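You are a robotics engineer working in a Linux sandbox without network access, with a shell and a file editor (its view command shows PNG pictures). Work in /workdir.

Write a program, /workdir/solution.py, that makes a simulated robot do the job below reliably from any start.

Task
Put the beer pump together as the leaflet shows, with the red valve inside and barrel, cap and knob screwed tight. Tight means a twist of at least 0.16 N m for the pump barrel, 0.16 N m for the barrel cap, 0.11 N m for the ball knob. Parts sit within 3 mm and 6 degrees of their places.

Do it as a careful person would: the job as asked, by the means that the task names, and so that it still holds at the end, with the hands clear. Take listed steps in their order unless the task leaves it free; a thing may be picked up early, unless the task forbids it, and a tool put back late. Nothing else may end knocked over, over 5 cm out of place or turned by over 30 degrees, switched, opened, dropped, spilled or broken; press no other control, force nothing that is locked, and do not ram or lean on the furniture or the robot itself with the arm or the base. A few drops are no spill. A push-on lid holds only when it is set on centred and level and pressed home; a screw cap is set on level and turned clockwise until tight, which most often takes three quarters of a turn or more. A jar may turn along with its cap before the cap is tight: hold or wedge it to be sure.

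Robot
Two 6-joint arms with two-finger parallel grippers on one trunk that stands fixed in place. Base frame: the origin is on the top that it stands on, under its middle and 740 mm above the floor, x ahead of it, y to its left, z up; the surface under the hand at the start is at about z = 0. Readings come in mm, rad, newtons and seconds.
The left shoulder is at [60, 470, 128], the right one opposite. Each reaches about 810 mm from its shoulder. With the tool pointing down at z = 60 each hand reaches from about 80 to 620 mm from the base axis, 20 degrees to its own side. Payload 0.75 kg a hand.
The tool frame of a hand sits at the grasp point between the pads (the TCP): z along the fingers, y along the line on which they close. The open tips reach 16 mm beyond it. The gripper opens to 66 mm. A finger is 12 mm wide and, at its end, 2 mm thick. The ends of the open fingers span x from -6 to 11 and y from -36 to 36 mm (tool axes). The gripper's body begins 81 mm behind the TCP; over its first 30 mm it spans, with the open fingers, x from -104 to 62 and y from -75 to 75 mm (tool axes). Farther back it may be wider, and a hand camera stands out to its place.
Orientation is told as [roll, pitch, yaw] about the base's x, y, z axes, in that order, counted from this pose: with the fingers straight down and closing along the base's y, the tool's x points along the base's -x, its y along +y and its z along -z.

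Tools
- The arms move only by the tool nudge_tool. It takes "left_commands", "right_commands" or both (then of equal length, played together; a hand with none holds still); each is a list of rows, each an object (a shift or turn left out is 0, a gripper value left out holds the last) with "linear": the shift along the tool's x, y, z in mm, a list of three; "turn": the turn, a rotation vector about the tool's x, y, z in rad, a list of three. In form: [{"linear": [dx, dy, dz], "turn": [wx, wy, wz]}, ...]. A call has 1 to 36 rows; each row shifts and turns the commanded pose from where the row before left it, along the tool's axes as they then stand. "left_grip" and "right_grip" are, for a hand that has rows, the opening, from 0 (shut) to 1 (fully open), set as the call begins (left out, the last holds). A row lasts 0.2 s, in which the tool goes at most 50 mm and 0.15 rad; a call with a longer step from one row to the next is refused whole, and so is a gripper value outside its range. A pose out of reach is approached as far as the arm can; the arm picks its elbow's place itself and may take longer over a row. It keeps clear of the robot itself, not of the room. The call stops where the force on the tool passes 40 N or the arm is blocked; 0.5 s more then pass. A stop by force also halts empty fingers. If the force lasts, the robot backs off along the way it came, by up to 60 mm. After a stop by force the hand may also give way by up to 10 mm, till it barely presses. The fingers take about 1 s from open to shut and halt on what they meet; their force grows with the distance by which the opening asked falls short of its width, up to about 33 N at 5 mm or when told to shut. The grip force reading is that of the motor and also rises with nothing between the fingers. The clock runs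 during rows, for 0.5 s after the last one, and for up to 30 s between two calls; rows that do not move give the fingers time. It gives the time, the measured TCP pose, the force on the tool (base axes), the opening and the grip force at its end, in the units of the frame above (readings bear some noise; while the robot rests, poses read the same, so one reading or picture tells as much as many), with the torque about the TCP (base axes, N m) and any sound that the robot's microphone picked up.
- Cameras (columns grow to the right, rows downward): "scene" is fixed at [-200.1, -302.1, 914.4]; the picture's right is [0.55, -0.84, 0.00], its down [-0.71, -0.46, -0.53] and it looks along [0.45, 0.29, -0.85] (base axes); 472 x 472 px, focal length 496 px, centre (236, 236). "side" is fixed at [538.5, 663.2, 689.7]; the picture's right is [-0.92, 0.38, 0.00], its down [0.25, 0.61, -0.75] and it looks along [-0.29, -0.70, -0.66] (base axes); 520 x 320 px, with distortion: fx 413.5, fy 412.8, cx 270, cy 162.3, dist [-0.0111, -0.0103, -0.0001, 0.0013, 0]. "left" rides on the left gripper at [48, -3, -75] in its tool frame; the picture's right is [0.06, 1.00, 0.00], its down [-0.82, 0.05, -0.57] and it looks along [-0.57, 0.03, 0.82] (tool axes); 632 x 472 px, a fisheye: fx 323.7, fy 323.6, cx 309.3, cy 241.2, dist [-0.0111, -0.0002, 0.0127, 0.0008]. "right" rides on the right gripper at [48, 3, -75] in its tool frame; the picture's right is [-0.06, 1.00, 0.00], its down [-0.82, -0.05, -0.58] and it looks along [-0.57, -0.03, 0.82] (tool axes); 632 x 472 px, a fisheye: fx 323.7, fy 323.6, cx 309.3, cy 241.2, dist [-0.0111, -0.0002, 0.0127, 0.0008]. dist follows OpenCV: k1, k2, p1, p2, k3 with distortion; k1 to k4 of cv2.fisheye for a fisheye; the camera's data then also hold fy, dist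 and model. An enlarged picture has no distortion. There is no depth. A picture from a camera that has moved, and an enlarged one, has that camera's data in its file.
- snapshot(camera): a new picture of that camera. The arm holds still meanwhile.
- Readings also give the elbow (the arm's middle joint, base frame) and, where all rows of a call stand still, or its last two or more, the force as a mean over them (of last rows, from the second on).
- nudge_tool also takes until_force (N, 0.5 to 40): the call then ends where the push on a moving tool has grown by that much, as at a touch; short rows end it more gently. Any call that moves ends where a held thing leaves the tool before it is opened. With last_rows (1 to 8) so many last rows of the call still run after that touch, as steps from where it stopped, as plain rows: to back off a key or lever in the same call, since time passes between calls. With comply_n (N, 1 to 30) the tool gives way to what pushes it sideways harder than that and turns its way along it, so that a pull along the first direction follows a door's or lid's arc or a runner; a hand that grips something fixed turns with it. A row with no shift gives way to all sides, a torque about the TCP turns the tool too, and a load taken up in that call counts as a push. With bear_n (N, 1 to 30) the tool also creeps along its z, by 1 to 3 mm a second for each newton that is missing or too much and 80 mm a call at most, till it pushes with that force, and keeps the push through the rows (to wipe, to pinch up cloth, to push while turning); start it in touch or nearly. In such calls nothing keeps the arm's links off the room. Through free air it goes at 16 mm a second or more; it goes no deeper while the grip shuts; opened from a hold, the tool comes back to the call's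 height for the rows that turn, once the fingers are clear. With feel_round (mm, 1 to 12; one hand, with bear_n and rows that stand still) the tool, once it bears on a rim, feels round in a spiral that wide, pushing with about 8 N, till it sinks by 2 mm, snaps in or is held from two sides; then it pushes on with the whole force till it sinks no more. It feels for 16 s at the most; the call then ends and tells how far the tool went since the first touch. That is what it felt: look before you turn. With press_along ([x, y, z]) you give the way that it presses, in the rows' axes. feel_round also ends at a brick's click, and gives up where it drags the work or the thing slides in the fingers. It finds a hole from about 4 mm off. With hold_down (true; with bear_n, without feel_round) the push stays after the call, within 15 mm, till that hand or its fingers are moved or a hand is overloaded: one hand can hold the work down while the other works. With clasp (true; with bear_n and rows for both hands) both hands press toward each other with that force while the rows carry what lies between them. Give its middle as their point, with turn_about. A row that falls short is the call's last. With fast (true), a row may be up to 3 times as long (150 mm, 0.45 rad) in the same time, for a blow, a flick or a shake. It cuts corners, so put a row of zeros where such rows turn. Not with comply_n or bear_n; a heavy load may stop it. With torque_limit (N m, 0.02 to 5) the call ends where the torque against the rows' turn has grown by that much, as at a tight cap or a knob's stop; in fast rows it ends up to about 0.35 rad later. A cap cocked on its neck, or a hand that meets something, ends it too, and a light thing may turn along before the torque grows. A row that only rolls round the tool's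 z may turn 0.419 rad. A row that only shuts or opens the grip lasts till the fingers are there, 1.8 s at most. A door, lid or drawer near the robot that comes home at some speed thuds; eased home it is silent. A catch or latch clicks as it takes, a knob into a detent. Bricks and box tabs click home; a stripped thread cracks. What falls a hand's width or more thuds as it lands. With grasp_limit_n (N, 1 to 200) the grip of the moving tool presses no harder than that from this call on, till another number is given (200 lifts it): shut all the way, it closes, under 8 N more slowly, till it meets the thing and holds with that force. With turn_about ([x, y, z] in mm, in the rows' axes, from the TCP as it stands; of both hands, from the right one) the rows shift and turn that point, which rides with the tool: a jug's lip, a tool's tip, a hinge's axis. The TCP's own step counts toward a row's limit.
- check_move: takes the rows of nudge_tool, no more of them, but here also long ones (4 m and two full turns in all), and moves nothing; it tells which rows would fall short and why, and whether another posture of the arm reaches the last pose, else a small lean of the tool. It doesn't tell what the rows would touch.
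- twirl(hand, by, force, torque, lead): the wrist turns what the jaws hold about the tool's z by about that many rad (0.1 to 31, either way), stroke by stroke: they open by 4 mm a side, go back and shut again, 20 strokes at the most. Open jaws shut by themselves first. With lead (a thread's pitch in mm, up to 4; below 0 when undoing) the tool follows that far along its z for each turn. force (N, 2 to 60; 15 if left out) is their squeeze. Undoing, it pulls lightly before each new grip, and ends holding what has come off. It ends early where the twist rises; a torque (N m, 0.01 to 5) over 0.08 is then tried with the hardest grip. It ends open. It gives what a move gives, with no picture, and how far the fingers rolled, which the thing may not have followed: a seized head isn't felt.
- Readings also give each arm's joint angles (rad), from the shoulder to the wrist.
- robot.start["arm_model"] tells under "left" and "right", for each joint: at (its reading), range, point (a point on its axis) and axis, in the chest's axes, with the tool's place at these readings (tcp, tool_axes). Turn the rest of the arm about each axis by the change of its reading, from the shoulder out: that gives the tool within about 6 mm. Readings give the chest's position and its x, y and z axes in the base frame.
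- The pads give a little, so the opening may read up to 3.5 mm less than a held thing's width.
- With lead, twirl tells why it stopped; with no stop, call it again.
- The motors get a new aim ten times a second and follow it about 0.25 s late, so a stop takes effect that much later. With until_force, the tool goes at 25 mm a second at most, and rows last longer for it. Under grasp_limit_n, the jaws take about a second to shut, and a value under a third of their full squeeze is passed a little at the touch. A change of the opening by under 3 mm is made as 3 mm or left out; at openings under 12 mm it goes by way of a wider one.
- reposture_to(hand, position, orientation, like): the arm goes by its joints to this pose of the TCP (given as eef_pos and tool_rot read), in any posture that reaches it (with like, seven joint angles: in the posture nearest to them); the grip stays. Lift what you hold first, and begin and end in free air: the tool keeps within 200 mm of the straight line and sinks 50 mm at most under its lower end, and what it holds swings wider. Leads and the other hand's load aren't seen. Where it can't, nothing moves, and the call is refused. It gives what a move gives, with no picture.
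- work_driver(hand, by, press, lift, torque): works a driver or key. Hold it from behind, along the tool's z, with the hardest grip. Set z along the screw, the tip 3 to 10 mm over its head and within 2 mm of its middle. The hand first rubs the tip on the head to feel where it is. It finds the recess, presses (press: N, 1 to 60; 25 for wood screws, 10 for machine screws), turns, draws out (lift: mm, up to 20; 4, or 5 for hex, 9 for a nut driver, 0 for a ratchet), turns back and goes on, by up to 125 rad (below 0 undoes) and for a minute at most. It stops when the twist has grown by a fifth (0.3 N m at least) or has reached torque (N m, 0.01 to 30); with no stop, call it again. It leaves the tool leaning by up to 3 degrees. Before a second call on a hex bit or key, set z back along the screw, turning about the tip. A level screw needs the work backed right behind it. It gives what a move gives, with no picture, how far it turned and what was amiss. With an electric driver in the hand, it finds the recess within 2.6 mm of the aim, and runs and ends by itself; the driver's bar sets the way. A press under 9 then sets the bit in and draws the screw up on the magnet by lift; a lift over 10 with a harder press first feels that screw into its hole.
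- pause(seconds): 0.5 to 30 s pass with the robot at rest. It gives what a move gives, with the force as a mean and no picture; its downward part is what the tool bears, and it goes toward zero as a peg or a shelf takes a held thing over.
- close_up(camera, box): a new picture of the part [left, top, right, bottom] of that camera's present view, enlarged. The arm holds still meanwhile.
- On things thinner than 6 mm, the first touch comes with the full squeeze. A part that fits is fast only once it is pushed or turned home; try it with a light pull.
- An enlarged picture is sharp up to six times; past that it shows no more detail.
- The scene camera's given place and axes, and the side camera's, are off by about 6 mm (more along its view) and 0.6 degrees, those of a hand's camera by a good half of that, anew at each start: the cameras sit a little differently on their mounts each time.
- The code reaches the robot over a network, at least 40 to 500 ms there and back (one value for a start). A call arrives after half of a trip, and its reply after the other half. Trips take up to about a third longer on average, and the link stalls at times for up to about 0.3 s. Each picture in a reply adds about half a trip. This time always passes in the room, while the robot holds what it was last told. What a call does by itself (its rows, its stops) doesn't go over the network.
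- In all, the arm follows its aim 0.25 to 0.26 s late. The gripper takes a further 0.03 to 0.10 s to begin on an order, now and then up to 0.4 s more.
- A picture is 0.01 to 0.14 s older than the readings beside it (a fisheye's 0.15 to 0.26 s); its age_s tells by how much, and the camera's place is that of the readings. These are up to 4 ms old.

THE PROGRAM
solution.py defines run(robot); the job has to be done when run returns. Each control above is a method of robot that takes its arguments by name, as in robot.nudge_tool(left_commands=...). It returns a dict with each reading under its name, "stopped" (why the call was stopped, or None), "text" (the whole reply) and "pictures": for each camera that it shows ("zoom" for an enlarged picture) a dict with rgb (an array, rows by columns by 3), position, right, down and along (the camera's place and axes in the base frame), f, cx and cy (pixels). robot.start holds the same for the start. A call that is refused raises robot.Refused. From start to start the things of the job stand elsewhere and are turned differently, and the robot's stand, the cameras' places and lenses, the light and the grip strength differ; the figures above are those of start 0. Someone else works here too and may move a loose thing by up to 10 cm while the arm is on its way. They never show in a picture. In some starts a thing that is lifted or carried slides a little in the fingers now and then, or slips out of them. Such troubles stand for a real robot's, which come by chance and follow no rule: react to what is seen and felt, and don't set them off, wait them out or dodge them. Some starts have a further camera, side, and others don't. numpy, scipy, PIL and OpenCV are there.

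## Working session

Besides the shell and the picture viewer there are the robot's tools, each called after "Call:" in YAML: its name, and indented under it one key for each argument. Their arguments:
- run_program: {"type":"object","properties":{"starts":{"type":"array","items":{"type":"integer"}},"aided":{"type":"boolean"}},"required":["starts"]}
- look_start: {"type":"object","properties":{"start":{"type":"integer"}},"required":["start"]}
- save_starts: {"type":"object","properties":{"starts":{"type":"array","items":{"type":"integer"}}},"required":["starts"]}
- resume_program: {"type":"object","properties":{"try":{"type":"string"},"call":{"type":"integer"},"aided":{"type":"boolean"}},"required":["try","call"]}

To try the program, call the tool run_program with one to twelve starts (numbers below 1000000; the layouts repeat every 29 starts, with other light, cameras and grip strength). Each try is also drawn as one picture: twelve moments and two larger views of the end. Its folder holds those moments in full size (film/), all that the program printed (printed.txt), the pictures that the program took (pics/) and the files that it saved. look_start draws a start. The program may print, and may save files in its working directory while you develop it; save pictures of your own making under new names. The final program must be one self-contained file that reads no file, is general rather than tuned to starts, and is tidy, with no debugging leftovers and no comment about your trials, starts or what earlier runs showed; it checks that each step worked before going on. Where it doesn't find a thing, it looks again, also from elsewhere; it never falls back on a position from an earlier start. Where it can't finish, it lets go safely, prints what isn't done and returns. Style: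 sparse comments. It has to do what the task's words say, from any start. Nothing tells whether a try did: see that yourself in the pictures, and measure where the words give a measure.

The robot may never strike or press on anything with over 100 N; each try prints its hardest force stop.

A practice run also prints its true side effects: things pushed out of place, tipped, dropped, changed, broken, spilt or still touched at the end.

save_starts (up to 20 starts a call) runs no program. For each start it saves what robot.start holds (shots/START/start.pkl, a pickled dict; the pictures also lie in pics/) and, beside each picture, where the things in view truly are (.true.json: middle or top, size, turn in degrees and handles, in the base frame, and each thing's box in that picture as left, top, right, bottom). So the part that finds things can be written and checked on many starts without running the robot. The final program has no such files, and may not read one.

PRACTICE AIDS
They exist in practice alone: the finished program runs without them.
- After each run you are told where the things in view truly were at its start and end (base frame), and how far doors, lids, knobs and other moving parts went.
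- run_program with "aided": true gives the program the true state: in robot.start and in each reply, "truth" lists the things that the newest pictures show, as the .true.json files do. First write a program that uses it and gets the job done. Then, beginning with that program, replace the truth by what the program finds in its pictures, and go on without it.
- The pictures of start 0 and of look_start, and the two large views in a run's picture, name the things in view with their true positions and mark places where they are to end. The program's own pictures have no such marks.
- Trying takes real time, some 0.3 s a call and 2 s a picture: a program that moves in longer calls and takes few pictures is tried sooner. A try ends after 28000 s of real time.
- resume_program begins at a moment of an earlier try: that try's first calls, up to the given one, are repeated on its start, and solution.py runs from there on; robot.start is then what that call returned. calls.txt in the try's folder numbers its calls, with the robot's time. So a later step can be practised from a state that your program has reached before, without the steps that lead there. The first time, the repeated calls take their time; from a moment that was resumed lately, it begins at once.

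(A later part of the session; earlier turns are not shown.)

```bash
cd /workdir && cat src/h_pump.py
```

```text
# ---------------------------------------------------------------- putting the pump together

# How far the wrist rolls either way, and the places tried when a part doesn't go in (mm).
STROKE = 2.8
NEARBY = [vec(0, 0, 0)] * 2 + [1.6 * heading(a) for a in (0, 2.1, 4.2)]
# The push while screwing (N), and the highest that a seated part may seem to sit (mm).
PUSH, SEATED = 7.0, 3.6


class Job(Handling):
    def __init__(self, robot):
        super().__init__(robot)
        self.top, self.helper = self.arms
        self.stand, self.is_on = None, False

    @property
    def todo(self):
        return self.parts[2:]

    def seat_of(self, part):
        return self.body.pose.moved(part.seat.height * UP)

    def get_ready(self):
        for view in self.overviews[:2]:
            self.scan(view, [self.body])
        self.survey([self.body])
        if self.doubt:
            self.calibrate(5, 190)
            self.review_leaflet()
            self.look_at_leaflet()
        self.survey(self.parts)

    # ---- where to work

    def sweep(self, part, pose):
        """Balls that cover the upper hand while it screws the part onto a pump body at that pose."""
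        grip, seat = Grip(part, part.holds[0]), pose.moved((part.seat.height + 3) * UP)
        Q = self.top.postures([face @ grip.pose.inv() for face in spun(seat, ALL_ROUND[::2])])
        X, radii = self.top.balls(Q[np.isfinite(Q).all(1)], width=grip.opening, load=False)
        return np.c_[X.reshape(-1, 3), np.tile(radii, len(X))]

    def steadying(self, part, pose, skip=()):
        """How the helper holds the pump against the twist on this part: by the rod, the barrel or a wing."""
        body, take = self.body, None
        self.reserved = self.sweep(part, pose)
        if part is not self.barrel:
            hold, slants = ((234, 8, 4), (1.3, 1.4, 1.5)) if part is self.knob else ((135, 38, 2), (1.0, 1.15, 1.3, 1.45))
            take = best_of(self.take(self.helper, Grip(body, hold, s * slant), spun(pose, ALL_ROUND), skip, 0)
                           for slant in slants for s in (1, -1))
        if not take and part is not self.knob:
            wings = [Grip(body, (0, 16, 0), -s * slant, Pose([0, s * 54, 35], about(2, np.pi / 2)))
                     for slant in (0.8, 0.9, 1.0, 1.1, 1.2) for s in (1, -1)]
            take = best_of(self.take(self.helper, grip, [pose], skip, 0) for grip in wings)
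        self.reserved = self.reserved[:0]
        return take

    def suits(self, pose):
        """How well both hands can work on a pump that stands there; None if they can't."""
        turn = bearing(pose.p - shoulder(self.top.hand))
        Q = self.top.postures([Pose(pose.p + z * UP, tool_axes(turn)) for z in (100, 190, 290, 350)])
        if leeway(Q).min() < 0.08:
            return None
        Q = np.concatenate([Q + (0, 0, 0, 0, 0, a) for a in np.linspace(-STROKE, STROKE, 9)])
        if self.top.room(Q[np.arange(len(Q)) % 4 > 0], (self.body, self.helper), load=False).min() < 15:
            return None
        holds = [self.steadying(part, pose, tuple(self.todo[:k + 1])) for k, part in enumerate(self.todo) if part.seat.pitch]
        return np.mean([hold.score for hold in holds]) if all(holds) else None

    def plan_stand(self):
        """Which hand works from above, and where the pump body is to stand for that."""
        body, X, plans = self.body, spots(20), []
        free, others = self.free_radius(X, (body,)), self.obstacles((body,))
        for self.top, self.helper in (self.arms, self.arms[::-1]):
            take = self.take_body()
            worth = np.minimum(free - 85, 25) / 40 - np.linalg.norm(X - (230, 140 * SIDE[self.top.hand], 0), axis=1) / 150
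            worth += 0.6 * any(self.direct(part) for part in self.todo if part is self.plunger)
            poses = [Pose(X[k], about(2, yaw) @ body.pose.R) for k in np.argsort(-worth)[:40] if take and free[k] > 62
                     for yaw in (0, 0.4, -0.4)]
            found = []
            for pose in poses:
                balls = body.placed(pose)
                clear = np.all(cdist(balls[:, :3], others[:, :3]) - balls[:, 3:] - others[:, 3] > 15)
                score = clear and self.take(self.top, take.grip, [pose @ body.pose.inv() @ take.face]) and self.suits(pose)
                if score:
                    found.append((score + worth[np.argmin(cdist([pose.p], X))] + 0.3 * take.score, take, pose))
                if len(found) > 5:
                    break
            plans += found
        return max(plans, key=lambda plan: plan[0])[1:] if plans else None

    def take_body(self):
        for slant in (0, 0.2, 0.4, 0.8, 1.1):
            grips = [Grip(self.body, self.body.holds[0], s * slant) for s in (1, -1)]
            take = best_of(self.take(self.top, grip, self.faces(self.body, self.body.pose)) for grip in grips)
            if take:
                return take
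        return None

    def stand_body(self):
        for _ in range(5):
            self.survey([self.body] + self.todo)
            plan = self.plan_stand()
            if not plan:
                self.move_aside(vec(230, 140 * np.sign(self.body.pose.p[1] + 0.1), 0))
                continue
            take, pose = plan
            self.top, self.helper = take.arm, self.other(take.arm)
            print("stand", self.top.hand, pose.p, bearing(pose.R[:, 0]), take.grip.slant)  #dbg
            if self.pick(take):
                self.place(self.top, [pose])
                self.calibrate(4, 60)
                self.stand = self.body.pose
                return
        raise Trouble("the pump body can't be stood where both hands reach it")

    def move_aside(self, place, keep=None):
        """Moves the loose part that lies nearest to a place away from it."""
        for part in sorted((p for p in self.todo if p is not keep), key=lambda p: norm((p.middle() - place)[:2])):
            plan = self.plan_shift(part, part.rest_of(part.pose), lambda pose: min(norm((pose.p - place)[:2]) - 200, 0) / 20)
            if plan:
                return self.shift(*plan)
        raise Trouble("nothing can be moved out of the way")

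    # ---- getting a part into the upper hand

    def direct(self, part, pose=None):
        """The take from which the part can go straight onto the pump."""
        return self.take(self.top, Grip(part, part.holds[0]), self.faces(part, pose or part.pose))

    def shift(self, take, faces):
        print("shift", take.grip.part.name, take.arm.hand, "slant %.2f" % take.grip.slant, take.grip.height, faces[0].p, faces[0].z[2])  #dbg
        if self.pick(take):
            self.place(take.arm, faces)

    def plan_fetch(self, part):
        """A shift that stands the part up for the upper hand, or else lays it where that is easier."""
        def ready(pose):
            take = self.direct(part, pose)
            return take.score if take else -9

        return (self.plan_shift(part, part.rests[0], ready)
                or self.plan_shift(part, part.rests[1], lambda pose: -norm((pose.p - (300, 0, 0))[:2]) / 150))

    def fetch(self, part):
        for _ in range(8):
            self.survey([self.body] + self.todo)
            take = self.direct(part)
            plan = not take and self.plan_fetch(part)
            if plan:
                self.shift(*plan)
            elif not take:
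                self.move_aside(part.middle(), part)
            elif self.pick(take):
                return
        raise Trouble("the %s can't be picked up" % part.name)

    # ---- setting it on

    def over(self, part):
        """The tool pose that seats the held part, with the wrist wound back if it is to be screwed."""
        arm, seat = self.top, part.seat
        tools = [face @ arm.held.pose.inv() for face in spun(self.seat_of(part), ALL_ROUND)]
        Q = np.stack([arm.postures([tool.moved(h * UP) for tool in tools]) for h in (0, seat.entry / 2, seat.entry + 18)], 1)
        free = leeway(Q).min(1)
        ok = np.nonzero(free > 0.055)[0]
        if not len(ok):
            raise Trouble("the %s arm can't reach over the pump" % arm.hand)
        room = arm.room(Q[ok].reshape(-1, 6), (self.body,), load=False).reshape(len(ok), -1).min(1)
        roll = np.abs(Q[ok, 0, 5] - (STROKE * SIDE[arm.hand] if seat.pitch else arm.q[5]))
        return tools[ok[np.argmax(np.minimum(room, 25) / 25 + np.minimum(free[ok], 0.2) - 0.1 * roll)]]

    def line_up(self, part):
        """Measures the held part and the top of the pump in one picture. Tells whether the pump is there."""
        arm, body = self.top, self.body
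        upper = body.placed()[body.balls[:, 2] > part.seat.height + part.seat.hidden - 70]
        view = arm.close_up(np.r_[part.placed(arm.pose @ arm.held.pose), upper], 6)
        self.inspect_held(arm, view)
        view = view.behind(part.placed(arm.pose @ arm.held.pose))
        F = fit(view, body.shape, body.pose, (4, 4, 0.8, 0.002, 0.002, 0.05), 9)
        print("line up", "%.2f %.2f" % (F.share, F.shown), offset(F.pose, body.pose)[:3])  #dbg
        if F.share > 0.42:
            body.pose = body.laid(F.pose)
        return F.share > 0.42 or F.shown < 0.1

    def rise(self, part):
        """How far the held part is above its seat."""
        self.rest()
        return (self.top.pose @ self.top.held.pose).p[2] - part.seat.height

    def lower(self, part, spot):
        """Lowers the part in stages. Tells whether it went all the way, without being held up."""
        arm, seat, end = self.top, part.seat, self.top.held.pose.p
        for height in seat.stages:
            touch = {"until_force": 14.0} if self.rise(part) > height + 30 else {}
            tool = arm.pose.moved(spot + height * UP - arm.pose(end))
            arm.line(tool, 4, learn=False, **touch)
            print("  lower", height, "%.1f" % self.rise(part), (arm.pose(end) - spot)[:2])  #dbg
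            if self.rise(part) > max(height + 4.2, seat.start + (2.8 if seat.pitch else 6)):
                return False
            if seat.pitch and 5 < height - seat.start < 12:
                arm.settle(arm.pose.moved((spot - arm.pose(end)) * (1, 1, 0)), 0.5, end, 3)
        return True

    def bring_over(self, part):
        """A long part first stops beside the pump, to be seen if it has slid down in the fingers."""
        arm, height = self.top, (part.seat.entry + 18) * UP
        above = self.over(part).moved(height)
        beside = arm.solve(above.moved(70 * unit((shoulder(arm.hand) - above.p) * (1, 1, 0))))
        if part.length > 100 and beside is not None and arm.room([beside])[0] > 15:
            arm.go(beside)
            self.inspect_held(arm)
        arm.go(self.over(part).moved(height))

    def set_on(self, part):
        arm, seat = self.top, part.seat
        self.park(self.helper)
        self.bring_over(part)
        for miss in NEARBY:
            if not self.line_up(part) and not self.helper.steadies:
                self.spot(arm.snapshot(), self.body)
                raise Trouble("the pump isn't where it stood")
            if arm.held.tilt > 0.15:
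                raise Trouble("the %s has turned in the fingers" % part.name)
            if part is self.knob and not self.helper.steadies:
                self.steady(part)
                self.line_up(part)
            goal = self.seat_of(part).moved(miss)
            tool = matched(arm.pose, arm.held.pose, goal)
            arm.line(tool.moved((seat.entry + 6) * UP), 8)
            arm.settle(tool.moved((seat.entry + 5) * UP), 0.5, arm.held.pose.p)
            arm.check_hold()
            self.is_on = self.lower(part, goal.p)
            if self.is_on:
                return
            self.lift_off(part)
        raise Trouble("the %s doesn't go on" % part.name)

    # ---- screwing it tight

    def steady(self, part):
        take = self.steadying(part, self.body.pose)
        if take:
            self.helper.go(take.grip.backed(take.tool), grip=take.grip.opening)
            if self.close_on(self.helper, take.grip, take.tool):
                self.helper.steadies = take.grip

    def regrip(self, part, least):
        """Winds the wrist back for a new stroke. The pads creep down as they turn, so the part is no lower than least."""
        arm, grip = self.top, self.top.held
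        arm.press(0)
        height = max(self.rise(part), least) + part.seat.height
        arm.grip(grip.opening)
        arm.roll(-STROKE - arm.rolled, 0.4)
        grip.pose = Grip(part, part.holds[0]).pose
        arm.settle(matched(arm.pose, grip.pose, self.body.pose.moved(height * UP)), 0.6)
        grip.pose = Pose(arm.pose.inv()(self.body.pose.at(height)) * (0, 0, 1), grip.pose.R)
        arm.grip(0)
        arm.check_hold()

    def screw(self, part):
        """Turns the part stroke by stroke till the twist says that it is tight."""
        arm, seat = self.top, part.seat
        if not self.helper.steadies:
            self.steady(part)
        lead, first, turned = seat.pitch / (2 * np.pi), min(self.rise(part), seat.start), 0.0
        due = seat.start / lead
        while turned < 1.3 * due + 14:
            if arm.rolled > STROKE - 0.5 or arm.held.tilt > 0.05:
                self.regrip(part, max(first - turned * lead, 0) - 0.5)
            arm.press(PUSH * (1.3 if turned > due + 6 else 1))
            before = arm.rolled
            stopped = arm.roll(STROKE - before, 0.16 if turned < 0.6 * due else 0.08, torque_limit=seat.twist)
            turned += arm.rolled - before
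            print("  stroke %.1f rise %.1f twist %.2f" % (turned, self.rise(part), arm.twist), stopped, (arm.pose.p - self.body.pose.p)[:2])  #dbg
            if not stopped and turned < due + 3:
                continue
            if arm.rolled > STROKE - 0.6:
                self.regrip(part, max(first - turned * lead, 0) - 0.5)
            if self.tighten_knob() if part is self.knob else self.tighten(PUSH, 0.38) > 0.26:
                if self.rise(part) < 2.5 or turned > 0.6 * due:
                    return arm.press(0)
                arm.roll(-min(arm.rolled + STROKE, 1.5), 0.1)
        raise Trouble("the %s doesn't get tight" % part.name)

    def tighten(self, push, enough):
        """Twists on in small steps, and tells the twist that the part stands; the wrist's friction adds 0.05 N m."""
        arm, twists = self.top, []
        arm.press(push)
        while len(twists) < 8 and max(twists, default=0) < enough:
            arm.roll(0.025, 0.025)
            twists.append(arm.twist)
        print("  tighten", push, np.round(twists, 2))  #dbg
        return twists[-1] if twists[-1] >= enough else float(np.mean(twists[2:]))

    def tighten_knob(self):
        """The thin rod slips in the helper's fingers, so both hands press the piston down till it holds."""
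        for push, help in (13, 8), (15, 14), (17, 18):
            if self.helper.steadies:
                self.helper.press(help)
            twist = self.tighten(push, 0.29)
            if not 0.13 < twist < 0.23:
                break
        if self.helper.steadies:
            self.helper.press(0)
        return twist > 0.19

    # ---- checking

    def release(self):
        for arm in self.top, self.helper:
            if arm.held or arm.steadies:
                self.let_go(arm, arm.held or arm.steadies)

    def measure(self, part):
        """From the side: how far above its seat the part sits on the pump. None if it isn't there."""
        seat = self.seat_of(part)
        balls = part.placed(seat)
        balls = balls[balls[:, 2] > part.seat.height + part.seat.hidden]
        part.pose, shape = seat, part.shape.above(part.seat.hidden - 0.5)
        self.park(self.top)
        Q = self.lookouts(self.helper, balls[:, :3].mean(0), 140, 220, (0.2, 1.2), 1500)
        rises = []
        for q in [q for q in tour(Q, self.helper.q, 5) if self.helper.route(q)][:3] if len(Q) else ():
            self.helper.go(q)
            view = self.helper.close_up(balls, 12)
            F = max((fit(view, shape, seat.moved(h * UP), (3, 3, 4, 0.02, 0.02, 0.01), 7) for h in (0, 5, 10)),
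                    key=lambda F: F.share)
            print("measure", part.name, "%.2f %.2f" % (F.share, F.shown), F.pose.p - seat.p, F.pose.z[:2])  #dbg
            if F.share > 0.5 and F.shown > 0.4:
                rises.append(F.pose.p[2] - seat.p[2])
                if rises[0] < SEATED:
                    break
        if not rises:
            part.lose()
            return None
        part.pose = seat.moved(np.median(rises) * UP)
        return np.median(rises)

    def take_again(self, part):
        """Grips a part that is on the pump already; takes it off if it hasn't gone on as far as it should."""
        arm = self.top
        self.park(self.helper)
        take = self.take(arm, Grip(part, part.holds[0]), self.faces(part, part.pose), (self.body,))
        if take:
            arm.go(take.grip.backed(take.tool), grip=take.grip.opening)
        if not take or not self.grasp(arm, take.grip, take.face):
            raise Trouble("the %s can't be gripped on the pump" % part.name)
        if self.rise(part) > part.seat.start + 2.8:
            self.lift_off(part)

    def lift_off(self, part):
        self.is_on = False
        self.top.line(self.top.pose.moved(max(part.seat.entry + 18 - self.rise(part), 0) * UP), 8, learn=False)
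        self.top.check_hold()

    def mount(self, part):
        if not self.is_on:
            self.fetch(part)
        elif part.seat.pitch or part.pose.p[2] > part.seat.height + SEATED:
            self.take_again(part)
        if not self.is_on:
            self.set_on(part)
        if part.seat.pitch:
            self.screw(part)
        part.pose = self.seat_of(part)
        self.release()
        rise = self.measure(part)
        if rise is None or rise > SEATED:
            raise Trouble("the %s doesn't sit in its place" % part.name)
        self.body.take_on(part)
        self.parts.remove(part)
        self.is_on = False
        print("The %s is in place." % part.name)

    # ---- the whole job

    def stand_clear(self):
        """Lets go of everything without dropping it, and draws both hands back."""
        self.ceiling, self.reserved = 0, self.reserved[:0]
        if self.is_on and self.top.held:
            self.top.press(0)
            self.top.held.part.pose = self.top.pose @ self.top.held.pose
            self.release()
        for arm in self.arms:
            if arm.steadies:
                self.let_go(arm, arm.steadies)
        for arm in self.arms:
            if arm.held:
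                self.put_down(arm)
        for arm in sorted(self.arms, key=lambda arm: -arm.pose.p[2]):
            self.park(arm)

    def take_stock(self):
        """After trouble: finds the pump again, and whether the part in hand has stayed on it."""
        self.stand_clear()
        if not self.stand:
            return
        part, suspect = self.todo[0], self.is_on
        if self.is_on:
            part.lose()
        self.survey([self.body])
        self.calibrate(2, 60)
        if suspect or (not part.pose and norm((part.last_seen - self.body.pose.p)[:2]) < 60):
            self.is_on = self.measure(part) is not None

    def work(self):
        self.get_ready()
        moved = not self.stand or np.abs(offset(self.body.pose, self.stand) / (20, 20, 20, 1, 1, 0.3)).max() > 1
        if not self.is_on and moved and not (self.stand and self.suits(self.body.pose)):
            self.stand_body()
        while self.todo:
            self.mount(self.todo[0])


def attempt(step):
    try:
        step()
        return True
    except Exception as trouble:
        isinstance(trouble, Trouble) or __import__("traceback").print_exc()  #dbg
        print("Trouble: %s." % trouble)
        return False


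def run(robot):
    job, troubles = Job(robot), []
    while job.todo and troubles.count(len(job.todo)) < 4:
        if not ((not troubles or attempt(job.take_stock)) and attempt(job.work)):
            troubles.append(len(job.todo))
    attempt(job.stand_clear)
    for part in job.todo:
        print("Not done: the %s isn't fitted." % part.name)
```

```bash
cd /workdir && cat src/e_world.py src/f_senses.py
```

```text
# ---------------------------------------------------------------- the table and what is on it

# The leaflet is a tent of card: half its depth, half its width, and its height.
LEAFLET = vec(96.5, 210, 265)
TENT = LEAFLET * ((-1, -1, 0), (-1, 1, 0), (1, -1, 0), (1, 1, 0), (0, -1, 1), (0, 1, 1))


class World:
    def __init__(self, robot):
        self.robot, self.start = robot, robot.start
        self.resting = True
        self.rng = np.random.default_rng(1)
        self.arms = [Arm(self, hand) for hand in SIDE]
        self.calibration = Calibration(self.arms)
        self.parts = make_parts()
        self.body, self.block, self.valve, self.barrel, self.plunger, self.cap, self.knob = self.parts
        self.leaflet = None
        self.doubt = 45.0
        self.ceiling = 0.0
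        self.reserved = np.zeros((0, 4))
        self.posts = [(vec(0, 0, 0), vec(0, 0, 45), 47), (vec(0, 0, 0), vec(-200, 0, 700), 32)]
        for hand in SIDE:
            under = shoulder(hand) * (1, 1, 0)
            self.posts += [(under, shoulder(hand), 62), (under - 101 * UP, under - 100 * UP, 150)]

    def call(self, name, **arguments):
        try:
            reply = getattr(self.robot, name)(**arguments)
        except self.robot.Refused as refusal:
            raise Trouble("a call was refused: %s" % refusal)
        if "clock" in reply:
            for arm in self.arms:
                arm.update(reply)
            self.resting = name == "pause"
        return reply

    def rest(self):
        """Lets the arms come to a standstill, so that readings and pictures agree."""
        if not self.resting:
            self.call("pause", seconds=0.7)

    def other(self, arm):
        return self.arms[arm is self.arms[0]]

    def standing(self):
        held = [arm.held.part for arm in self.arms if arm.held]
        return [part for part in self.parts if part.pose and part not in held]

    def obstacles(self, skip=()):
        return np.concatenate([np.zeros((0, 4))] + [part.placed() for part in self.standing() if part not in skip])

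    def robot_balls(self, arm):
        """What of the robot this arm's camera may see, beyond its own fingers."""
        other = self.other(arm)
        X, radii = other.balls(other.q, load=False)
        posts = [(*x, r) for a, b, r in self.posts for x in np.linspace(a, b, int(norm(b - a) / r) + 2)]
        return np.r_[np.c_[X[0], radii + 3 + self.doubt / 2], posts]

    def leaflet_distance(self, X):
        if self.leaflet is None:
            return np.full(X.shape[:-1], 1e3)
        x, y, z = np.moveaxis(np.abs(self.leaflet.inv()(X)), -1, 0)
        beyond = np.stack([0.94 * (x - LEAFLET[0]) + 0.34 * z, y - LEAFLET[1], z - LEAFLET[2]], -1)
        return np.linalg.norm(np.maximum(beyond, 0), axis=-1) + np.minimum(beyond.max(-1), 0) - 8 - self.doubt

    def clearance(self, arm, X, radii, skip):
        """For each set of balls, its least distance from the room, the things and the other arm."""
        d = np.minimum.reduce([self.leaflet_distance(X), X[..., 2] - self.ceiling, 720 - np.abs(X[..., :2]).max(-1)])
        for a, b, r in self.posts:
            d[:, :-3] = np.minimum(d[:, :-3], segment_distance(X[:, :-3], a, b) - r)
        d[:, -3:] += self.ceiling
        B, other = np.r_[self.obstacles(skip), self.reserved], self.other(arm)
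        if other not in skip:
            Y, r = other.balls(other.q)
            B = np.r_[B, np.c_[Y[0], r + 4 + self.doubt / 3]]
        B = B[np.all((B[:, :3] > X.min((0, 1)) - 130) & (B[:, :3] < X.max((0, 1)) + 130), 1)]
        if len(B):
            d = np.minimum(d, (cdist(X.reshape(-1, 3), B[:, :3]) - B[:, 3]).min(1).reshape(d.shape))
        return (d - radii).min(1)

    def free_radius(self, spots, skip=()):
        """How much bare table there is round each spot."""
        X, B = spots * (1, 1, 0) + 15 * UP, self.obstacles(skip)
        gaps = [self.leaflet_distance(X) - 20] + [segment_distance(X, a, b) - r - 30 for a, b, r in self.posts]
        return np.min(gaps + list((cdist(X[:, :2], B[:, :2]) - B[:, 3]).T), 0)

    def park(self, arm):
        if norm((arm.pose.p - shoulder(arm.hand))[:2]) > 230 or arm.pose.p[2] < 260:
            arm.go(Pose([150, 350 * SIDE[arm.hand], 300], tool_axes(-0.9 * SIDE[arm.hand], 0.3)), grip=OPENING)

    def lookouts(self, arm, targets, near, far, leans=(-0.45, 0.9), count=600, want=30.0):
        """Random clear postures from which the arm's camera has one of the targets in sight, beside the fingers."""
        rng, poses, mount, targets = self.rng, [], arm.mount, np.atleast_2d(targets)
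        for target in targets[rng.integers(len(targets), size=count)]:
            R = tool_axes(rng.uniform(-np.pi, np.pi), rng.uniform(*leans)) @ about(0, rng.normal(0, 0.2))
            sight = R @ mount.R @ unit(vec(rng.uniform(-0.25, 0.25), rng.uniform(-0.42, -0.22), 1))
            poses.append(Pose(target - sight * rng.uniform(near, far) - R @ mount.p, R))
        Q = arm.postures(poses)
        Q = Q[leeway(Q) > 0.12]
        return Q[arm.room(Q) > want] if len(Q) else Q


def spots(step, margin=0):
    """A grid over the part of the table that the arms work on."""
    x, y = np.meshgrid(np.arange(50 - margin / 2, 580 + margin, step), np.arange(-420 - margin, 421 + margin, step))
    return np.c_[x.ravel(), y.ravel(), np.zeros(x.size)]


def within(X, margin):
    return (X[..., 0] > 50 - margin / 2) & (X[..., 0] < 580 + margin) & (np.abs(X[..., 1]) < 420 + margin)


def tour(Q, start, count):
    """Some of these postures, as unlike as can be, in an order that is quick to visit."""
    picks = [np.argmin(np.abs(Q - start).max(1))]
    W = Q * (3, 2, 2, 1.5, 1.5, 0.6)
    while len(picks) < min(count, len(Q)):
        picks.append(np.argmax(cdist(W, W[picks]).min(1)))
    way = [picks.pop(0)]
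    while picks:
        way.append(picks.pop(np.argmin(np.abs(Q[picks] - Q[way[-1]]).max(1))))
    return Q[way]


# ---------------------------------------------------------------- finding things

def colours(view):
    """Per pixel: the log of each colour against the table's, and the place on the table that lies behind it."""
    X = view.on_level(np.moveaxis(np.indices((view.h, view.w))[::-1], 0, -1), 10.0)
    log = np.log(view.smooth + 3)
    wood = view.sees(X) & within(X, 60) & (view.smooth[..., 0] > 1.25 * view.smooth[..., 2])
    log -= np.median(log[wood if wood.sum() > 3000 else ...].reshape(-1, 3), 0)
    return np.moveaxis(log, 2, 0), X


def patches(view, part):
    """The middles of the patches of colour that could be the part's mark."""
    mark, ((r, g, b), X) = part.mark, colours(view)
    table = view.sees(X) & within(X, 300)
    area = np.square(X - view.at.p).sum(2) / view.f ** 2
    mask = {RED: r - g > 0.55, GREEN: g - r > 0.4, WHITE: (b - r > 0.25) & (g > -0.3),
            BLACK: ((g < -0.55) & (b - r > 0.1)) | (g < -1.3),
            SHADE: (g - cv2.GaussianBlur(g, (0, 0), 12) < -0.3) & (b - r < 0.15)}[mark.stuff]
    mask = cv2.morphologyEx(np.uint8(mask & table), cv2.MORPH_OPEN, np.ones((3, 3)))
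    size = int(mark.gap / np.sqrt(np.median(area[table]) if table.any() else 1)) | 1
    count, labels, _, middles = cv2.connectedComponentsWithStats(cv2.dilate(mask, np.ones((size, size))))
    areas = np.bincount(labels.ravel(), (area * mask).ravel(), count)
    near = within(view.on_level(middles, 10.0), 80 if part.last_seen is None else 200)
    return [middles[k] for k in np.argsort(-areas) if k and near[k] and mark.least < areas[k] < mark.most][:8]


def identify(view, part, px, doubt):
    """The best fit among all the ways that the part can lie with its mark at this pixel."""
    tries = []
    for rest in part.rests:
        for yaw in ALL_ROUND if 1 < rest[0] < 2 or not part.seat else [0.0]:
            pose = part.resting(rest, np.zeros(2), yaw)
            mark = pose(part.mark.place)
            pose = pose.moved(view.on_level(px, mark[2]) - mark)
            tries.append((Sight(view, part.shape, pose).best_shift(part.mark.reach)[1], pose, rest))
    fits = []
    for rest in part.rests:
        for _, pose, _ in sorted((t for t in tries if t[2] is rest), key=lambda t: -t[0])[:3]:
            fits.append(fit(view, part.shape, pose, on_table(15, doubt), part.mark.reach, 4.0))
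    if not part.seat:
        other_way = spun(max(fits, key=lambda F: F.score).pose, [np.pi])[0]
        fits.append(fit(view, part.shape, other_way, on_table(15, doubt), 2.0, 4.0))
    return max(fits, key=lambda F: F.score * (1.05 if F.pose.z[2] > 0.9 else 1))


def on_table(slide, doubt=0.0):
    """How loosely a thing's pose is known if it stands on the table."""
    return vec(slide, slide, 0.6, 0.01, 0.01, 0.2) + doubt * vec(0.5, 0.5, 0.3, 0.002, 0.002, 0)


def find_leaflet(views):
    """The pose at which the leaflet covers the most of paper and the least of wood."""
    eyes, rays, votes = [], [], []
    for view in views:
        px = np.moveaxis(np.mgrid[0:view.h:7, 0:view.w:7][::-1], 0, -1)
        r, g, b = colours(view)[0][:, ::7, ::7]
        X = view.on_level(px, 0.0)
        vote = np.where(b - r > 0.2, (g > -0.6) & (X[..., 0] < 730) & (np.abs(X[..., 1]) < 540), -1.0 * (b - r < 0.1))
        use = view.shows(px) & (vote != 0) & (X[..., 0] > 300)
        eyes.append(np.tile(view.at.p, (use.sum(), 1)))
        rays.append(view.ray(px[use]))
        votes.append(vote[use])
    eyes, rays, votes = map(np.concatenate, (eyes, rays, votes))
    faces = np.unique(ConvexHull(TENT).equations.round(6), axis=0)

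    def score(place):
        R = about(2, place[2])
        return votes @ np.isfinite(entry(faces, (eyes - place * (1, 1, 0)) @ R, rays @ R))

    best = max((vec(x, y, 0) for x in range(440, 720, 55) for y in range(-300, 301, 75)), key=score)
    for step in vec(24, 32, 0.1) * 0.8 ** np.arange(14)[:, None]:
        best = max((best + step * (np.array(d) - 1) for d in np.ndindex(3, 3, 3)), key=score)
    return Pose(best * (1, 1, 0), about(2, best[2])) if score(best) > 40 else None


class Senses(World):
    def __init__(self, robot):
        super().__init__(robot)
        self.overviews = [arm.view_of(self.start["pictures"][arm.hand]) for arm in self.arms]
        self.leaflet = find_leaflet(self.overviews)

    def review_leaflet(self):
        for view in self.overviews:
            view.at = view.arm.pose_at(view.q) @ view.arm.mount
        self.leaflet = find_leaflet(self.overviews) or self.leaflet

    def look_at_leaflet(self):
        """Each arm looks at the leaflet's end on its side."""
        self.ceiling = 190
        for arm in self.arms if self.leaflet else ():
            Q = self.lookouts(arm, self.leaflet(LEAFLET * (-1, 0.8 * SIDE[arm.hand], 0)), 330, 450, (-0.1, 0.6), want=50)
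            if len(Q):
                self.park(self.other(arm))
                arm.go(tour(Q, arm.q, 1)[0])
                self.overviews.append(arm.snapshot())
                self.review_leaflet()
                self.scan(self.overviews[-1], self.parts)
        self.ceiling = 0

    def unexplained(self, view, skip=()):
        """The view without what is known to be in it."""
        tent = [self.leaflet(1.02 * TENT)] if self.leaflet else []
        return view.behind(self.obstacles(skip + (self.block,)) + (0, 0, 0, 2), tent)

    def spot(self, view, part):
        """Looks for the part, and checks the likeliest places in a close-up. Gives that and its fit, or None."""
        view = self.unexplained(view, (part,))
        alike = [self.cap, self.knob] if part in (self.cap, self.knob) else [part]
        fits = [identify(view, part, px, self.doubt) for px in patches(view, part)]
        for F in sorted((F for F in fits if F.share > 0.45 and F.shown > 0.6), key=lambda F: -F.share)[:2]:
            near = self.unexplained(view.arm.close_up(part.placed(F.pose), 14), (part,))
            px = near.project(F.pose(part.mark.place))
            F, seen = max(((identify(near, p, px, self.doubt), p) for p in alike), key=lambda f: f[0].share)
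            print("spot", part.name, seen is part, "%.2f %.2f" % (F.share, F.shown), F.pose.p, F.pose.z)  #dbg
            if seen is part and F.share > 0.55 and F.shown > 0.7:
                part.pose = part.laid(F.pose)
                return near, F
        return None

    def scan(self, view, wanted):
        for part in wanted:
            if not part.pose:
                self.spot(view, part)

    def survey(self, wanted):
        """Looks over the table, from one place after another, till these things are found."""
        cells = spots(30, 150) + 10 * UP
        cells = cells[self.free_radius(cells, self.parts) > -35]
        looked = np.zeros(len(cells))
        for k in range(22):
            missing = [part for part in wanted if not part.pose]
            if not missing or (k > 9 and missing == [self.block]):
                break
            self.ceiling = 14 + max([56] + [part.length for part in self.parts if not part.pose])
            lost = [part.last_seen for part in missing if part.last_seen is not None]
            worth = 0.3 ** looked * (within(cells, 1) + sum(0.2 + 8 * np.exp(-np.square((cells - x) / 110)[:, :2].sum(1))
                                                            for x in lost))
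            targets, options = cells[self.rng.choice(len(cells), 200, p=worth / worth.sum())], []
            for arm, lens in zip(self.arms, self.lenses):
                for q in self.lookouts(arm, targets, 220, 400, (-0.35, 0.45), 500):
                    lens.at = arm.pose_at(q) @ arm.mount
                    options.append((worth @ well_seen(lens, cells) * (1 - 0.06 * np.abs(q - arm.q).max()), arm, q))
            for _, arm, q in sorted(options, key=lambda o: -o[0])[:4]:
                if arm.route(q):
                    self.park(self.other(arm))
                    arm.go(q, grip=OPENING)
                    view = arm.snapshot()
                    self.scan(view, missing)
                    looked += well_seen(view, cells)
                    break
        self.ceiling = 0
        for part in wanted:
            if not part.pose and part is not self.block:
                raise Trouble("the %s can't be found" % part.name)

    @cached_property
    def lenses(self):
        return [View(self.start["pictures"][arm.hand], arm.mount).behind((), arm.fingers(OPENING)) for arm in self.arms]

    def sight_body(self, arm):
        """Adds the arm's present sight of the pump body to the calibration."""
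        body, known = self.body, self.calibration.count(arm)
        spare = 12 if known >= 5 else 30
        if known:
            view = self.unexplained(arm.close_up(body.placed(), spare), (body,))
            F = fit(view, body.shape, body.pose, on_table(10, 45), spare, 4.0)
        if not known or F.share < 0.5:
            before, found = body.pose, self.spot(arm.snapshot(), body)
            if not found:
                return
            view, F = found
            if norm(body.pose.p - before.p) > (spare if known else 120):
                self.calibration.new_stand(body.pose)
        if F.shown > 0.6:
            self.calibration.add(view, F)
        if known < 4:
            self.calibration.solve()
        body.pose = self.calibration.body

    def calibrate(self, count, ceiling):
        """Looks at the pump body from many sides, to learn where the hands and their cameras truly are."""
        self.calibration.new_stand(self.body.pose)
        for arm in self.arms:
            self.park(self.other(arm))
            self.ceiling, goal = ceiling, self.calibration.count(arm) + count
            for _ in range(3):
                Q = self.lookouts(arm, self.body.pose.at(50), ceiling + 100, ceiling + 230, count=2000)
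                for q in tour(Q, arm.q, goal - self.calibration.count(arm)) if len(Q) else ():
                    if arm.route(q):
                        arm.go(q, grip=OPENING)
                        self.sight_body(arm)
                if self.calibration.count(arm) >= goal - 1:
                    break
            else:
                self.ceiling = 0
                raise Trouble("the %s camera doesn't make out the pump body" % arm.hand)
            self.calibration.solve()
            self.body.pose = self.calibration.body
        self.ceiling = self.doubt = 0

    def inspect(self, arm, part):
        """Measures a thing on the table from close by."""
        view = self.unexplained(arm.close_up(part.placed(), 12), (part,))
        F = fit(view, part.shape, part.pose, on_table(5), 9)
        print("inspect", part.name, "%.2f %.2f" % (F.share, F.shown), offset(F.pose, part.pose)[:3])  #dbg
        if F.share < 0.45:
            part.lose()
            self.scan(arm.snapshot(), [part])
            self.survey([part])
            return False
        before, part.pose = part.pose, part.laid(F.pose)
        return norm(part.middle() - part.middle(before)) < 7 and angle(part.pose.z, before.z) < 0.15

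    def inspect_held(self, arm, view=None):
        """Measures how the load sits in the fingers now."""
        grip, part = arm.held, arm.held.part
        view = copy.copy(view or arm.close_up(part.placed(arm.pose @ grip.pose), 12))
        view.at, down, pivot = arm.mount, -arm.pose.R[2] * (1, 0, 1), grip.pose.at(grip.height)
        poses = [grip.pose.moved(slide * down) for slide in (0, -5, 4, 8, 13, 19, 26)]
        # The knob hides its own neck, so its tilt doesn't show.
        tilts = () if part is self.knob else (0.12, -0.12, 0.24, -0.24)
        poses += [Pose(pivot, about(1, tilt)) @ grip.pose.moved(-pivot) for tilt in tilts]
        fits = [fit(view, part.shape, pose, [2, 0.5, 3, 0.01, 0.05 if tilts else 0.003, 0.02], 3) for pose in poses]
        F = max(fits, key=lambda F: F.share + 0.03 * (F is fits[0]))
        print("held", part.name, ["%.2f" % F.share for F in fits], F.pose.p - grip.pose.p, F.pose.z - grip.pose.z)  #dbg
        if F.share > 0.45:
            grip.pose = F.pose


def well_seen(view, cells):
    """The cells that lie near enough, steeply enough below the camera, and with room round them in the picture."""
    to = cells - view.at.p
    whole = view.sees(cells[:, None] + vec((22, 0, 0), (-22, 0, 0), (0, 22, 0), (0, -22, 0))).all(1)
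    return whole & (np.linalg.norm(to, axis=1) < 470) & (unit(to)[:, 2] < -0.65)
```

```bash
cd /workdir && cat src/c_shapes.py; cat exp/aid.py; cat exp/e18.py; cat /tmp/sub.py; ls runs | tail -20
```

```text
# ---------------------------------------------------------------- the things, z along the pump's axis

def body_shape():
    s = Shape(3.0)
    s.turned(PLAIN, [(28.9, 12), (21.5, 21), (21.5, 63), (23.9, 63), (23.9, 72)], rings=[], sides=False).crease((23.9, 71.7))
    s.turned(PLAIN, [(15, 72), (15, 83), (14.1, 83.8)], bore=7, rings=[], sides=False).crease((14.1, 83.8), (7.3, 83.5))
    s.turned(BLACK, [(33.85, 0.1), (33.85, 9), (28.9, 12)])
    for k in (1, -1):
        s.bar(BLACK, (0, k * 43.85, 34), (7.85, 23.9, 9.95), 5.1)
    for a, b in (((-20, 0, 54), (-55, 0, 54)), ((-55, 0, 54), (-63, 0, 46)), ((-63, 0, 46), (-63, 0, 33))):
        s.rod(PLAIN, a, b, 5, 5, edges=False)
    return s.rod(BLACK, (-46.9, 0, 60), (-50.4, 0, 76.8), 3.1, 5.2).ball(BLACK, (-50.4, 0, 76.8), 5.2)


def valve_shape():
    s = Shape(1.2).turned(RED, [(5.9, 0), (6.7, 0.8), (6.7, 13)], rings=[0, 1])
    return s.turned(RED, [(10.5, 13), (10.5, 22), (9.6, 23)]).crease((3.5, 23))


def barrel_shape():
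    s = Shape().turned(PLAIN, [(22.1, 0.7), (22.1, 18.6)], bore=15.5)
    s.turned(PLAIN, [(18.5, 18.6), (18.5, 43.5)], rings=[]).turned(GREEN, [(18.9, 43.5), (18.9, 95.3)])
    s.turned(PLAIN, [(18.5, 95.3), (18.5, 126.5), (17.6, 129.6)], bore=16.7, rings=[1, 2])
    return s.turned(SHADE, [(16.8, 96), (16.8, 129.5)], bore=15.9, rings=[1], sides=False)


def plunger_shape():
    s = Shape(2.0).turned(WHITE, [(13.5, 0), (15.4, 2), (15.4, 5.3)]).turned(BLACK, [(15.4, 5.3), (15.4, 8.1)], rings=[])
    s.turned(WHITE, [(15.4, 8.1), (15.4, 12.9)])
    return s.turned(MIRROR, [(4, 12.9), (4, 175), (3, 176)], rings=[1]).crease((3, 176))


def cap_shape():
    s = Shape(2.0).turned(BLACK, [(24.1, 0), (24.1, 14.5)], bore=18.5, rings=[0])
    s.turned(BLACK, [(23.9, 14.5), (23.9, 16.5), (22.6, 18)], bore=4.5, rings=[])
    s.turned(BLACK, [(9, 18), (8.5, 22.8)], bore=4.5, rings=[])
    return s.crease((18.5, 0), (4.5, 14.5), (23.9, 16.5), (22.6, 18), (8.5, 22.8), (4.5, 22.8))


def knob_shape():
    return Shape(1.6).turned(BLACK, [(11.4, 0), (11.8, 16)], rings=[0]).ball(BLACK, (0, 0, 27.2), 17.7)


def block_shape():
    s = Shape(4.0).bar(PLAIN, (0, 0, 9), (75, 28, 9), 0.5)
    for x, r in ((-42.5, 7), (42.5, 16)):
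        s = s.joined(Shape().turned(SHADE, [(r, 10), (r, 18.1)], rings=[1], sides=False), vec(x, 0, 0))
    return s


# A patch of colour by which a thing is first noticed: where on it and within what reach, its least and greatest
# area, and the gaps that it may have.
Mark = namedtuple("Mark", "stuff place reach least most gap", defaults=(4,))
# Where a part goes: the height of its lower end; from there, the rises at which it enters, at which it first rests
# and to which it is lowered in turn; how high it is hidden; its thread's pitch and the twist that ends a stroke.
Seat = namedtuple("Seat", "height entry start stages hidden pitch twist", defaults=(0, 0))


class Part:
    """A thing on the table, covered by balls. Its frame's origin is at its lower end.

    rests: the ways it can lie, as (tilt of its axis, height of its origin).
    holds: where to grip it, as (height on its axis, width, how far beyond the TCP); the first is for fitting it.
    """

    def __init__(self, name, shape, length, balls, mark, rests, holds=(), seat=None):
        self.name, self.shape, self.length, self.balls = name, shape, length, np.array(balls, float)
        self.mark, self.rests, self.holds, self.seat = mark, rests, holds, seat
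        self.radius = float((np.hypot(*self.balls[:, :2].T) + self.balls[:, 3]).max())
        self.pose = self.last_seen = None

    def placed(self, pose=None):
        return np.c_[(pose or self.pose)(self.balls[:, :3]), self.balls[:, 3]]

    def middle(self, pose=None):
        return (pose or self.pose).at(self.length / 2)

    def resting(self, rest, spot, yaw):
        """Its pose when it lies in that way with its middle over the spot."""
        R = about(2, yaw) @ about(1, rest[0])
        return Pose(np.r_[spot[:2] - R[:2, 2] * self.length / 2, rest[1]], R)

    def rest_of(self, pose):
        return min(self.rests, key=lambda rest: abs(rest[0] - angle(pose.z, UP)))

    def laid(self, pose):
        """The nearest pose in which it rests on the table."""
        return self.resting(self.rest_of(pose), self.middle(pose), bearing(pose.z if lying(pose) else pose.R[:, 0]))

    def lose(self, where=None):
        self.last_seen = where if where is not None or self.pose is None else self.middle()
        self.pose = None

    def take_on(self, part):
        d = part.seat.height * UP
        self.shape = self.shape.joined(part.shape, d)
        self.balls = np.r_[self.balls, part.placed(Pose(d))]
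        self.length = max(self.length, part.seat.height + part.length)
        if self.length > 150:
            self.holds = [(150, 38, 2)]


def lying(pose):
    return abs(pose.z[2]) < 0.8


def column(low, high, radius, count):
    return [(0, 0, z, radius) for z in np.linspace(low, high, count)]


def make_parts():
    wings = [(0, s * y, 34, 13) for y in (31, 45, 58) for s in (1, -1)]
    tap = [(-36, 0, 54, 9), (-58, 0, 48, 13), (-63, 0, 36, 8), (-50, 0, 73, 11), (27, 0, 52, 8)]
    rim = [(*(13 * heading(a)[:2]), 10, 14) for a in ALL_ROUND[::3]]
    return [
        Part("pump body", body_shape(), 84, [(0, 0, 4, 36), (0, 0, 36, 26), (0, 0, 64, 27)] + wings + tap,
             Mark(BLACK, (0, 0, 28), 30, 900, 9000, 30), [(0, 0)], [(67, 48, 3)]),
        Part("drying block", block_shape(), 18, [(x, y, 5, 18) for x in np.linspace(-62, 62, 8) for y in (-15, 15)],
             Mark(SHADE, (-42.5, 0, 18), 6, 40, 400), [(0, 0)]),
        Part("check valve", valve_shape(), 23, [(0, 0, 6, 9), (0, 0, 16, 12.5)],
             Mark(RED, (0, 0, 14), 6, 150, 900), [(0, 0), (np.pi / 2, 10.5), (1.28, 6.4), (np.pi, 23)],
             [(18, 21, 11), (16, 21, 14)], Seat(71.2, 13, 0, (6, -2), 13)),
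        Part("pump barrel", barrel_shape(), 130, [(0, 0, 12, 25)] + column(34, 117, 22, 6),
             Mark(GREEN, (0, 0, 69), 12, 300, 3200, 20), [(0, 0), (1.6, 22.6), (np.pi, 130)],
             [(108, 37, 0), (75, 38, 2), (55, 38, 2)], Seat(72, 23, 6.5, (16, 6.5, 2.5), 0, 2.2, 0.2)),
        Part("pump plunger", plunger_shape(), 176, [(0, 0, 7, 17)] + column(24, 172, 7, 15),
             Mark(WHITE, (0, 0, 10), 10, 120, 1500, 10), [(0, 0), (1.64, 16.2)],
             [(131, 8, 2), (100, 8, 10), (60, 8, 8)], Seat(94, 108, 0, (101, 9, -2), 112)),
        Part("barrel cap", cap_shape(), 23, [(0, 0, 12, 13)] + rim,
             Mark(BLACK, (0, 0, 12), 10, 600, 3400), [(0, 0), (np.pi / 2, 24), (np.pi, 23)],
             [(9, 48, 9), (9, 48, 4)], Seat(190, 80, 6, (73, 15, 6, 2), 0, 2.0, 0.2)),
        Part("ball knob", knob_shape(), 45, [(0, 0, 27.2, 18), (0, 0, 8, 14)],
             Mark(BLACK, (0, 0, 25), 10, 500, 2200), [(0, 0), (1.36, 11.6)],
             [(27.2, 35, 2), (27.2, 35, 5)], Seat(259, 11, 8, (4,), 0, 1.25, 0.125))]

import pickle, time, os
np.set_printoptions(precision=2, suppress=True, linewidth=200)
N = dict(calls=0, pics=0, view=None, fits=[])
_print = print
def print(*a, **k):
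    if str(a[0]).startswith(('Trouble','Not done','END','CUT','rss','  SOUND','  tighten')): _print(*a, **k)
    with open("trace.txt", "a") as f: _print("   >>", *a, file=f)
def flush_view():
    v = N["view"]
    if v is None: return
    im = (255 * (v.rgb[..., ::-1] / 255.) ** .8).astype(np.uint8).copy(); best = {}
    for view, shape, F in N["fits"]:
        k = id(shape.rings)
        if k not in best or F.score > best[k][2].score: best[k] = (view, shape, F)
    txt = "%d c%d %s" % (N["pics"], N["at"], v.arm.hand[0])
    for view, shape, F in best.values():
        if F.share > 0.2:
            s = Sight(view, shape, F.pose)
            for p, k, ok in zip(s.px, s.known, s.seen):
                if ok: cv2.circle(im, tuple(int(x) for x in np.round(p * 16)), 16, ((0, 255, 255) if k else (255, 80, 0)) if F.share > .5 else (0, 0, 255), -1, cv2.LINE_AA, 4)
        txt += " %.2f" % F.share
    cv2.putText(im, txt, (5, 22), 0, 0.7, (0, 0, 0), 4); cv2.putText(im, txt, (5, 22), 0, 0.7, (255, 255, 255), 2)
    cv2.imwrite("ov%03d.jpg" % N["pics"], im)
    d = dict(pic=N["pic"], hand=v.arm.hand, q=v.q, at=(v.at.p, v.at.R), front=v.front.astype(np.float32), errors=N["errors"], width=N["width"],
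             fits=[(pp(view.at), len(shape.rings), shape.floor, pp(F.pose), F.share) for view, shape, F in best.values()])
    pickle.dump(d, open("rec%03d.pkl" % N["pics"], "wb"))
    N["view"], N["fits"] = None, []
_view_of, _fit, _call = Arm.view_of, fit, World.call
def view_of(self, pic):
    flush_view(); v = _view_of(self, pic)
    N.update(view=v, pic=pic, pics=N["pics"] + 1, at=N["calls"], errors=self.errors.copy(), width=self.width)
    return v
def fit(view, shape, *a, **k):
    F = _fit(view, shape, *a, **k)
    if N["view"] is not None and view.rgb is N["view"].rgb: N["fits"].append((view, shape, F))
    return F
def call(self, name, **k):
    r = _call(self, name, **k); N["calls"] += 1
    h = [a for a in self.arms if a.hand + "_commands" in k or k.get("camera") == a.hand]
    self.active = h or getattr(self, "active", [])
    o = {x: (len(y) if x.endswith("commands") else (round(y, 3) if isinstance(y, float) else y)) for x, y in k.items()}
    t = "%d %s %s t=%s" % (N["calls"], name[:5], " ".join("%s=%s" % (x.replace("_commands", ""), y) for x, y in o.items()), r.get("clock"))
    if "clock" in r:
        for a in self.active:
            t += " | %s p %s z %s F %s tw %.2f q6 %.2f w %.1f" % (a.hand[0], np.round(a.pose.p, 1), np.round(a.pose.z[:2] * 57.3, 1), np.round(r.get(a.hand + "_mean force", r[a.hand + "_ft_force"]), 1), a.twist, a.q[5], a.width)
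        if r["stopped"]:
            t += " STOP " + str(r["stopped"])
            if "torque" not in r["stopped"]: _print("  STOP", N["calls"], r["stopped"][:90])
        snd = [l for l in r["text"].split("\n") if "sound" in l.lower() or "heard" in l.lower()]
        if snd: print("  SOUND", N["calls"], snd)
    else: t += " pic %d" % (N["pics"] + 1)
    self.last = r
    with open("trace.txt", "a") as f: f.write(t + "\n")
    return r
Arm.view_of, World.call = view_of, call
def every(w): return [w.body, w.block, w.valve, w.barrel, w.plunger, w.cap, w.knob]
def pp(p): return None if p is None else (p.p, p.R)
def up(p): return None if p is None else Pose(*p)
def save(w, tag):
    w.call("pause", seconds=0.5)
    S = dict(n=N["calls"], start=dict(w.start), parts=[pp(p.pose) for p in every(w)], leaflet=pp(w.leaflet), todo=len(w.todo), top=w.top.hand, stand=pp(w.stand), is_on=w.is_on,
             stands=w.calibration.stands, sights=[(s[0].hand, s[1], s[2], pp(s[3]), s[4]) for s in w.calibration.sights],
             arms=[dict(errors=a.errors, slack=a.slack, aim=pp(a.aim), **{n: g and (every(w).index(g.part), g.height, g.width, g.slant, pp(g.pose)) for n, g in (("held", a.held), ("steadies", a.steadies))}) for a in w.arms])
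    pickle.dump(S, open("ck_%s.pkl" % tag, "wb")); print("== ck", tag, "call", N["calls"], "pics", N["pics"], "cpu %.0f" % time.process_time())
def load(robot, f):
    S = pickle.load(open(f, "rb")); now = robot.start
    class R:
        start = S["start"]; Refused = robot.Refused
        def __getattr__(s, n): return getattr(robot, n)
    w = _Job(R()); N["calls"] = S["n"]; w.doubt = 0; w.overviews = []
    while len(w.todo) > S["todo"]: w.body.take_on(w.parts.pop(2))
    for p, x in zip(every(w), S["parts"]): p.pose = up(x)
    w.leaflet, w.stand, w.is_on = up(S["leaflet"]), up(S["stand"]), S["is_on"]
    A = {a.hand: a for a in w.arms}; w.top = A[S["top"]]; w.helper = w.other(w.top)
    w.calibration.stands = S["stands"]; w.calibration.sights = [(A[s[0]], s[1], s[2], up(s[3]), s[4]) for s in S["sights"]]
    for a, d in zip(w.arms, S["arms"]):
        a.update(now); a.errors, a.slack, a.aim = d["errors"], d["slack"], up(d["aim"])
        for n in ("held", "steadies"):
            if d[n]:
                i, h, wd, sl, ps = d[n]; g = Grip(every(w)[i], (h, wd, 0), sl); g.pose = up(ps); setattr(a, n, g)
    return w
_Job = Job
def hook(name, tag):
    f = getattr(_Job, name)
    def g(self, *a):
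        save(self, tag(self, *a)); return f(self, *a)
    setattr(_Job, name, g)
hook("mount", lambda w, p: p.name.split()[1])
hook("screw", lambda w, p: p.name.split()[1] + "_on")
def stand_body(self, f=_Job.stand_body):
    print("found", [(p.name.split()[1], p.pose and p.middle().round().tolist()) for p in self.parts], self.leaflet and (self.leaflet.p[:2], round(np.degrees(bearing(self.leaflet.R[:, 0])) - 90)))
    save(self, "stand"); f(self)
_Job.stand_body = stand_body
_run = run
def run(robot):
    try: _run(robot)
    finally: flush_view(); print("END calls", N["calls"], "pics", N["pics"], "cpu %.0f" % time.process_time())
class Cut(BaseException): pass
MOVES = []
_call2 = World.call
def call2(self, name, **k):
    r = _call2(self, name, **k)
    if "clock" in r:
        MOVES.append((N["calls"], name, [(a.hand, a.q.copy(), a.joints_of(a.aim, a.q), a.slack.copy(), bool(a.held or a.steadies)) for a in self.arms]))
        if r["clock"] > LIMIT: raise Cut()
    return r
World.call = call2
LIMIT = 2600
_attempt, TR = attempt, []
def attempt(step):
    ok = _attempt(step)
    if not ok: TR.append(1)
    if len(TR) > 3: raise Cut()
    return ok
_run2 = run
def run(robot):
    import resource
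    try: _run2(robot)
    except Cut: print("CUT")
    finally:
        pickle.dump(MOVES, open("moves.pkl", "wb")); print("rss", resource.getrusage(0).ru_maxrss // 1024)
def yaws(w):
    r = w.call("snapshot", camera="scene"); T = r.get("truth") or []
    T = T["things"] if isinstance(T, dict) else T
    return {t["name"].split()[-1]: (t["yaw"], t["centre"][2]) for t in T if t["name"] in ("ball knob", "pump plunger", "beer pump body")}
def plateau(w, tag, n=16, step=0.025):
    a = w.top; t = []; q0 = a.rolled; z0 = (a.pose.p[2], w.helper.pose.p[2])
    for k in range(n): a.roll(step, step); t.append(a.twist)
    r = w.last
    _print(tag, "mean %.3f" % np.mean(t[2:]), "rolled %.2f" % (a.rolled - q0), "Fz", r[a.hand + "_ft_force"][2], r[w.helper.hand + "_ft_force"][2], "grip", r[a.hand + "_gripper_force"], r[w.helper.hand + "_gripper_force"],
           "dz %.1f %.1f" % (a.pose.p[2] - z0[0], w.helper.pose.p[2] - z0[1]), yaws(w))
def rewind(w):
    w.regrip(w.knob, -0.5)
def stops(w, push, rate):
    a = w.top
    for lim in (0.1, 0.125, 0.15, 0.18, 0.22):
        if a.rolled > STROKE - 0.8: rewind(w)
        a.press(push); a.roll(0.006, 0.006); t0 = a.twist; q0 = a.rolled
        s = a.roll(0.6, rate, torque_limit=lim)
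        _print("  push", push, "rate", rate, "limit", lim, "start %.2f" % t0, "stopped", s, "rolled %.2f" % (a.rolled - q0), "twist %.2f" % a.twist)
        if not s: break
def run(robot):
    w = load(robot, "/workdir/runs/033_start13/ck_knob_on.pkl"); a, h = w.top, w.helper
    a.resync(); _print(yaws(w))
    for depth in (19, 21, 23):
        w.knob.holds[0] = (27.2, 34, depth)
        a.press(0); a.held.pose = Pose(a.pose.inv()(w.body.pose.at(259)) * (0, 0, 1), a.held.pose.R)
        w.regrip(w.knob, 0)
        _print("depth", depth, "width", a.width, "z", a.pose.p[2], "true depth", a.pose.p[2] - 286.2)
        for push in (14, 22, 30):
            a.press(push); plateau(w, "  push %d" % push, 14); _print("    z %.1f width %.1f" % (a.pose.p[2], a.width), a.pose.p[:2])
        h.press(7); plateau(w, "  helper 7", 14); h.press(0)
    a.press(0)
def sub(p,pairs):
    p='/workdir/src/'+p; s=open(p).read()
    for a,b in pairs:
        assert s.count(a)==1,(p,a,s.count(a))
        s=s.replace(a,b)
    open(p,'w').write(s)
029_start0
030_start0
031_start0
032_start1
032_start10
032_start11
032_start12
032_start18
032_start2
032_start3
032_start4
032_start5
032_start6
032_start7
032_start8
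033_start13
033_start14
034_start13
035_start13
036_start13
```

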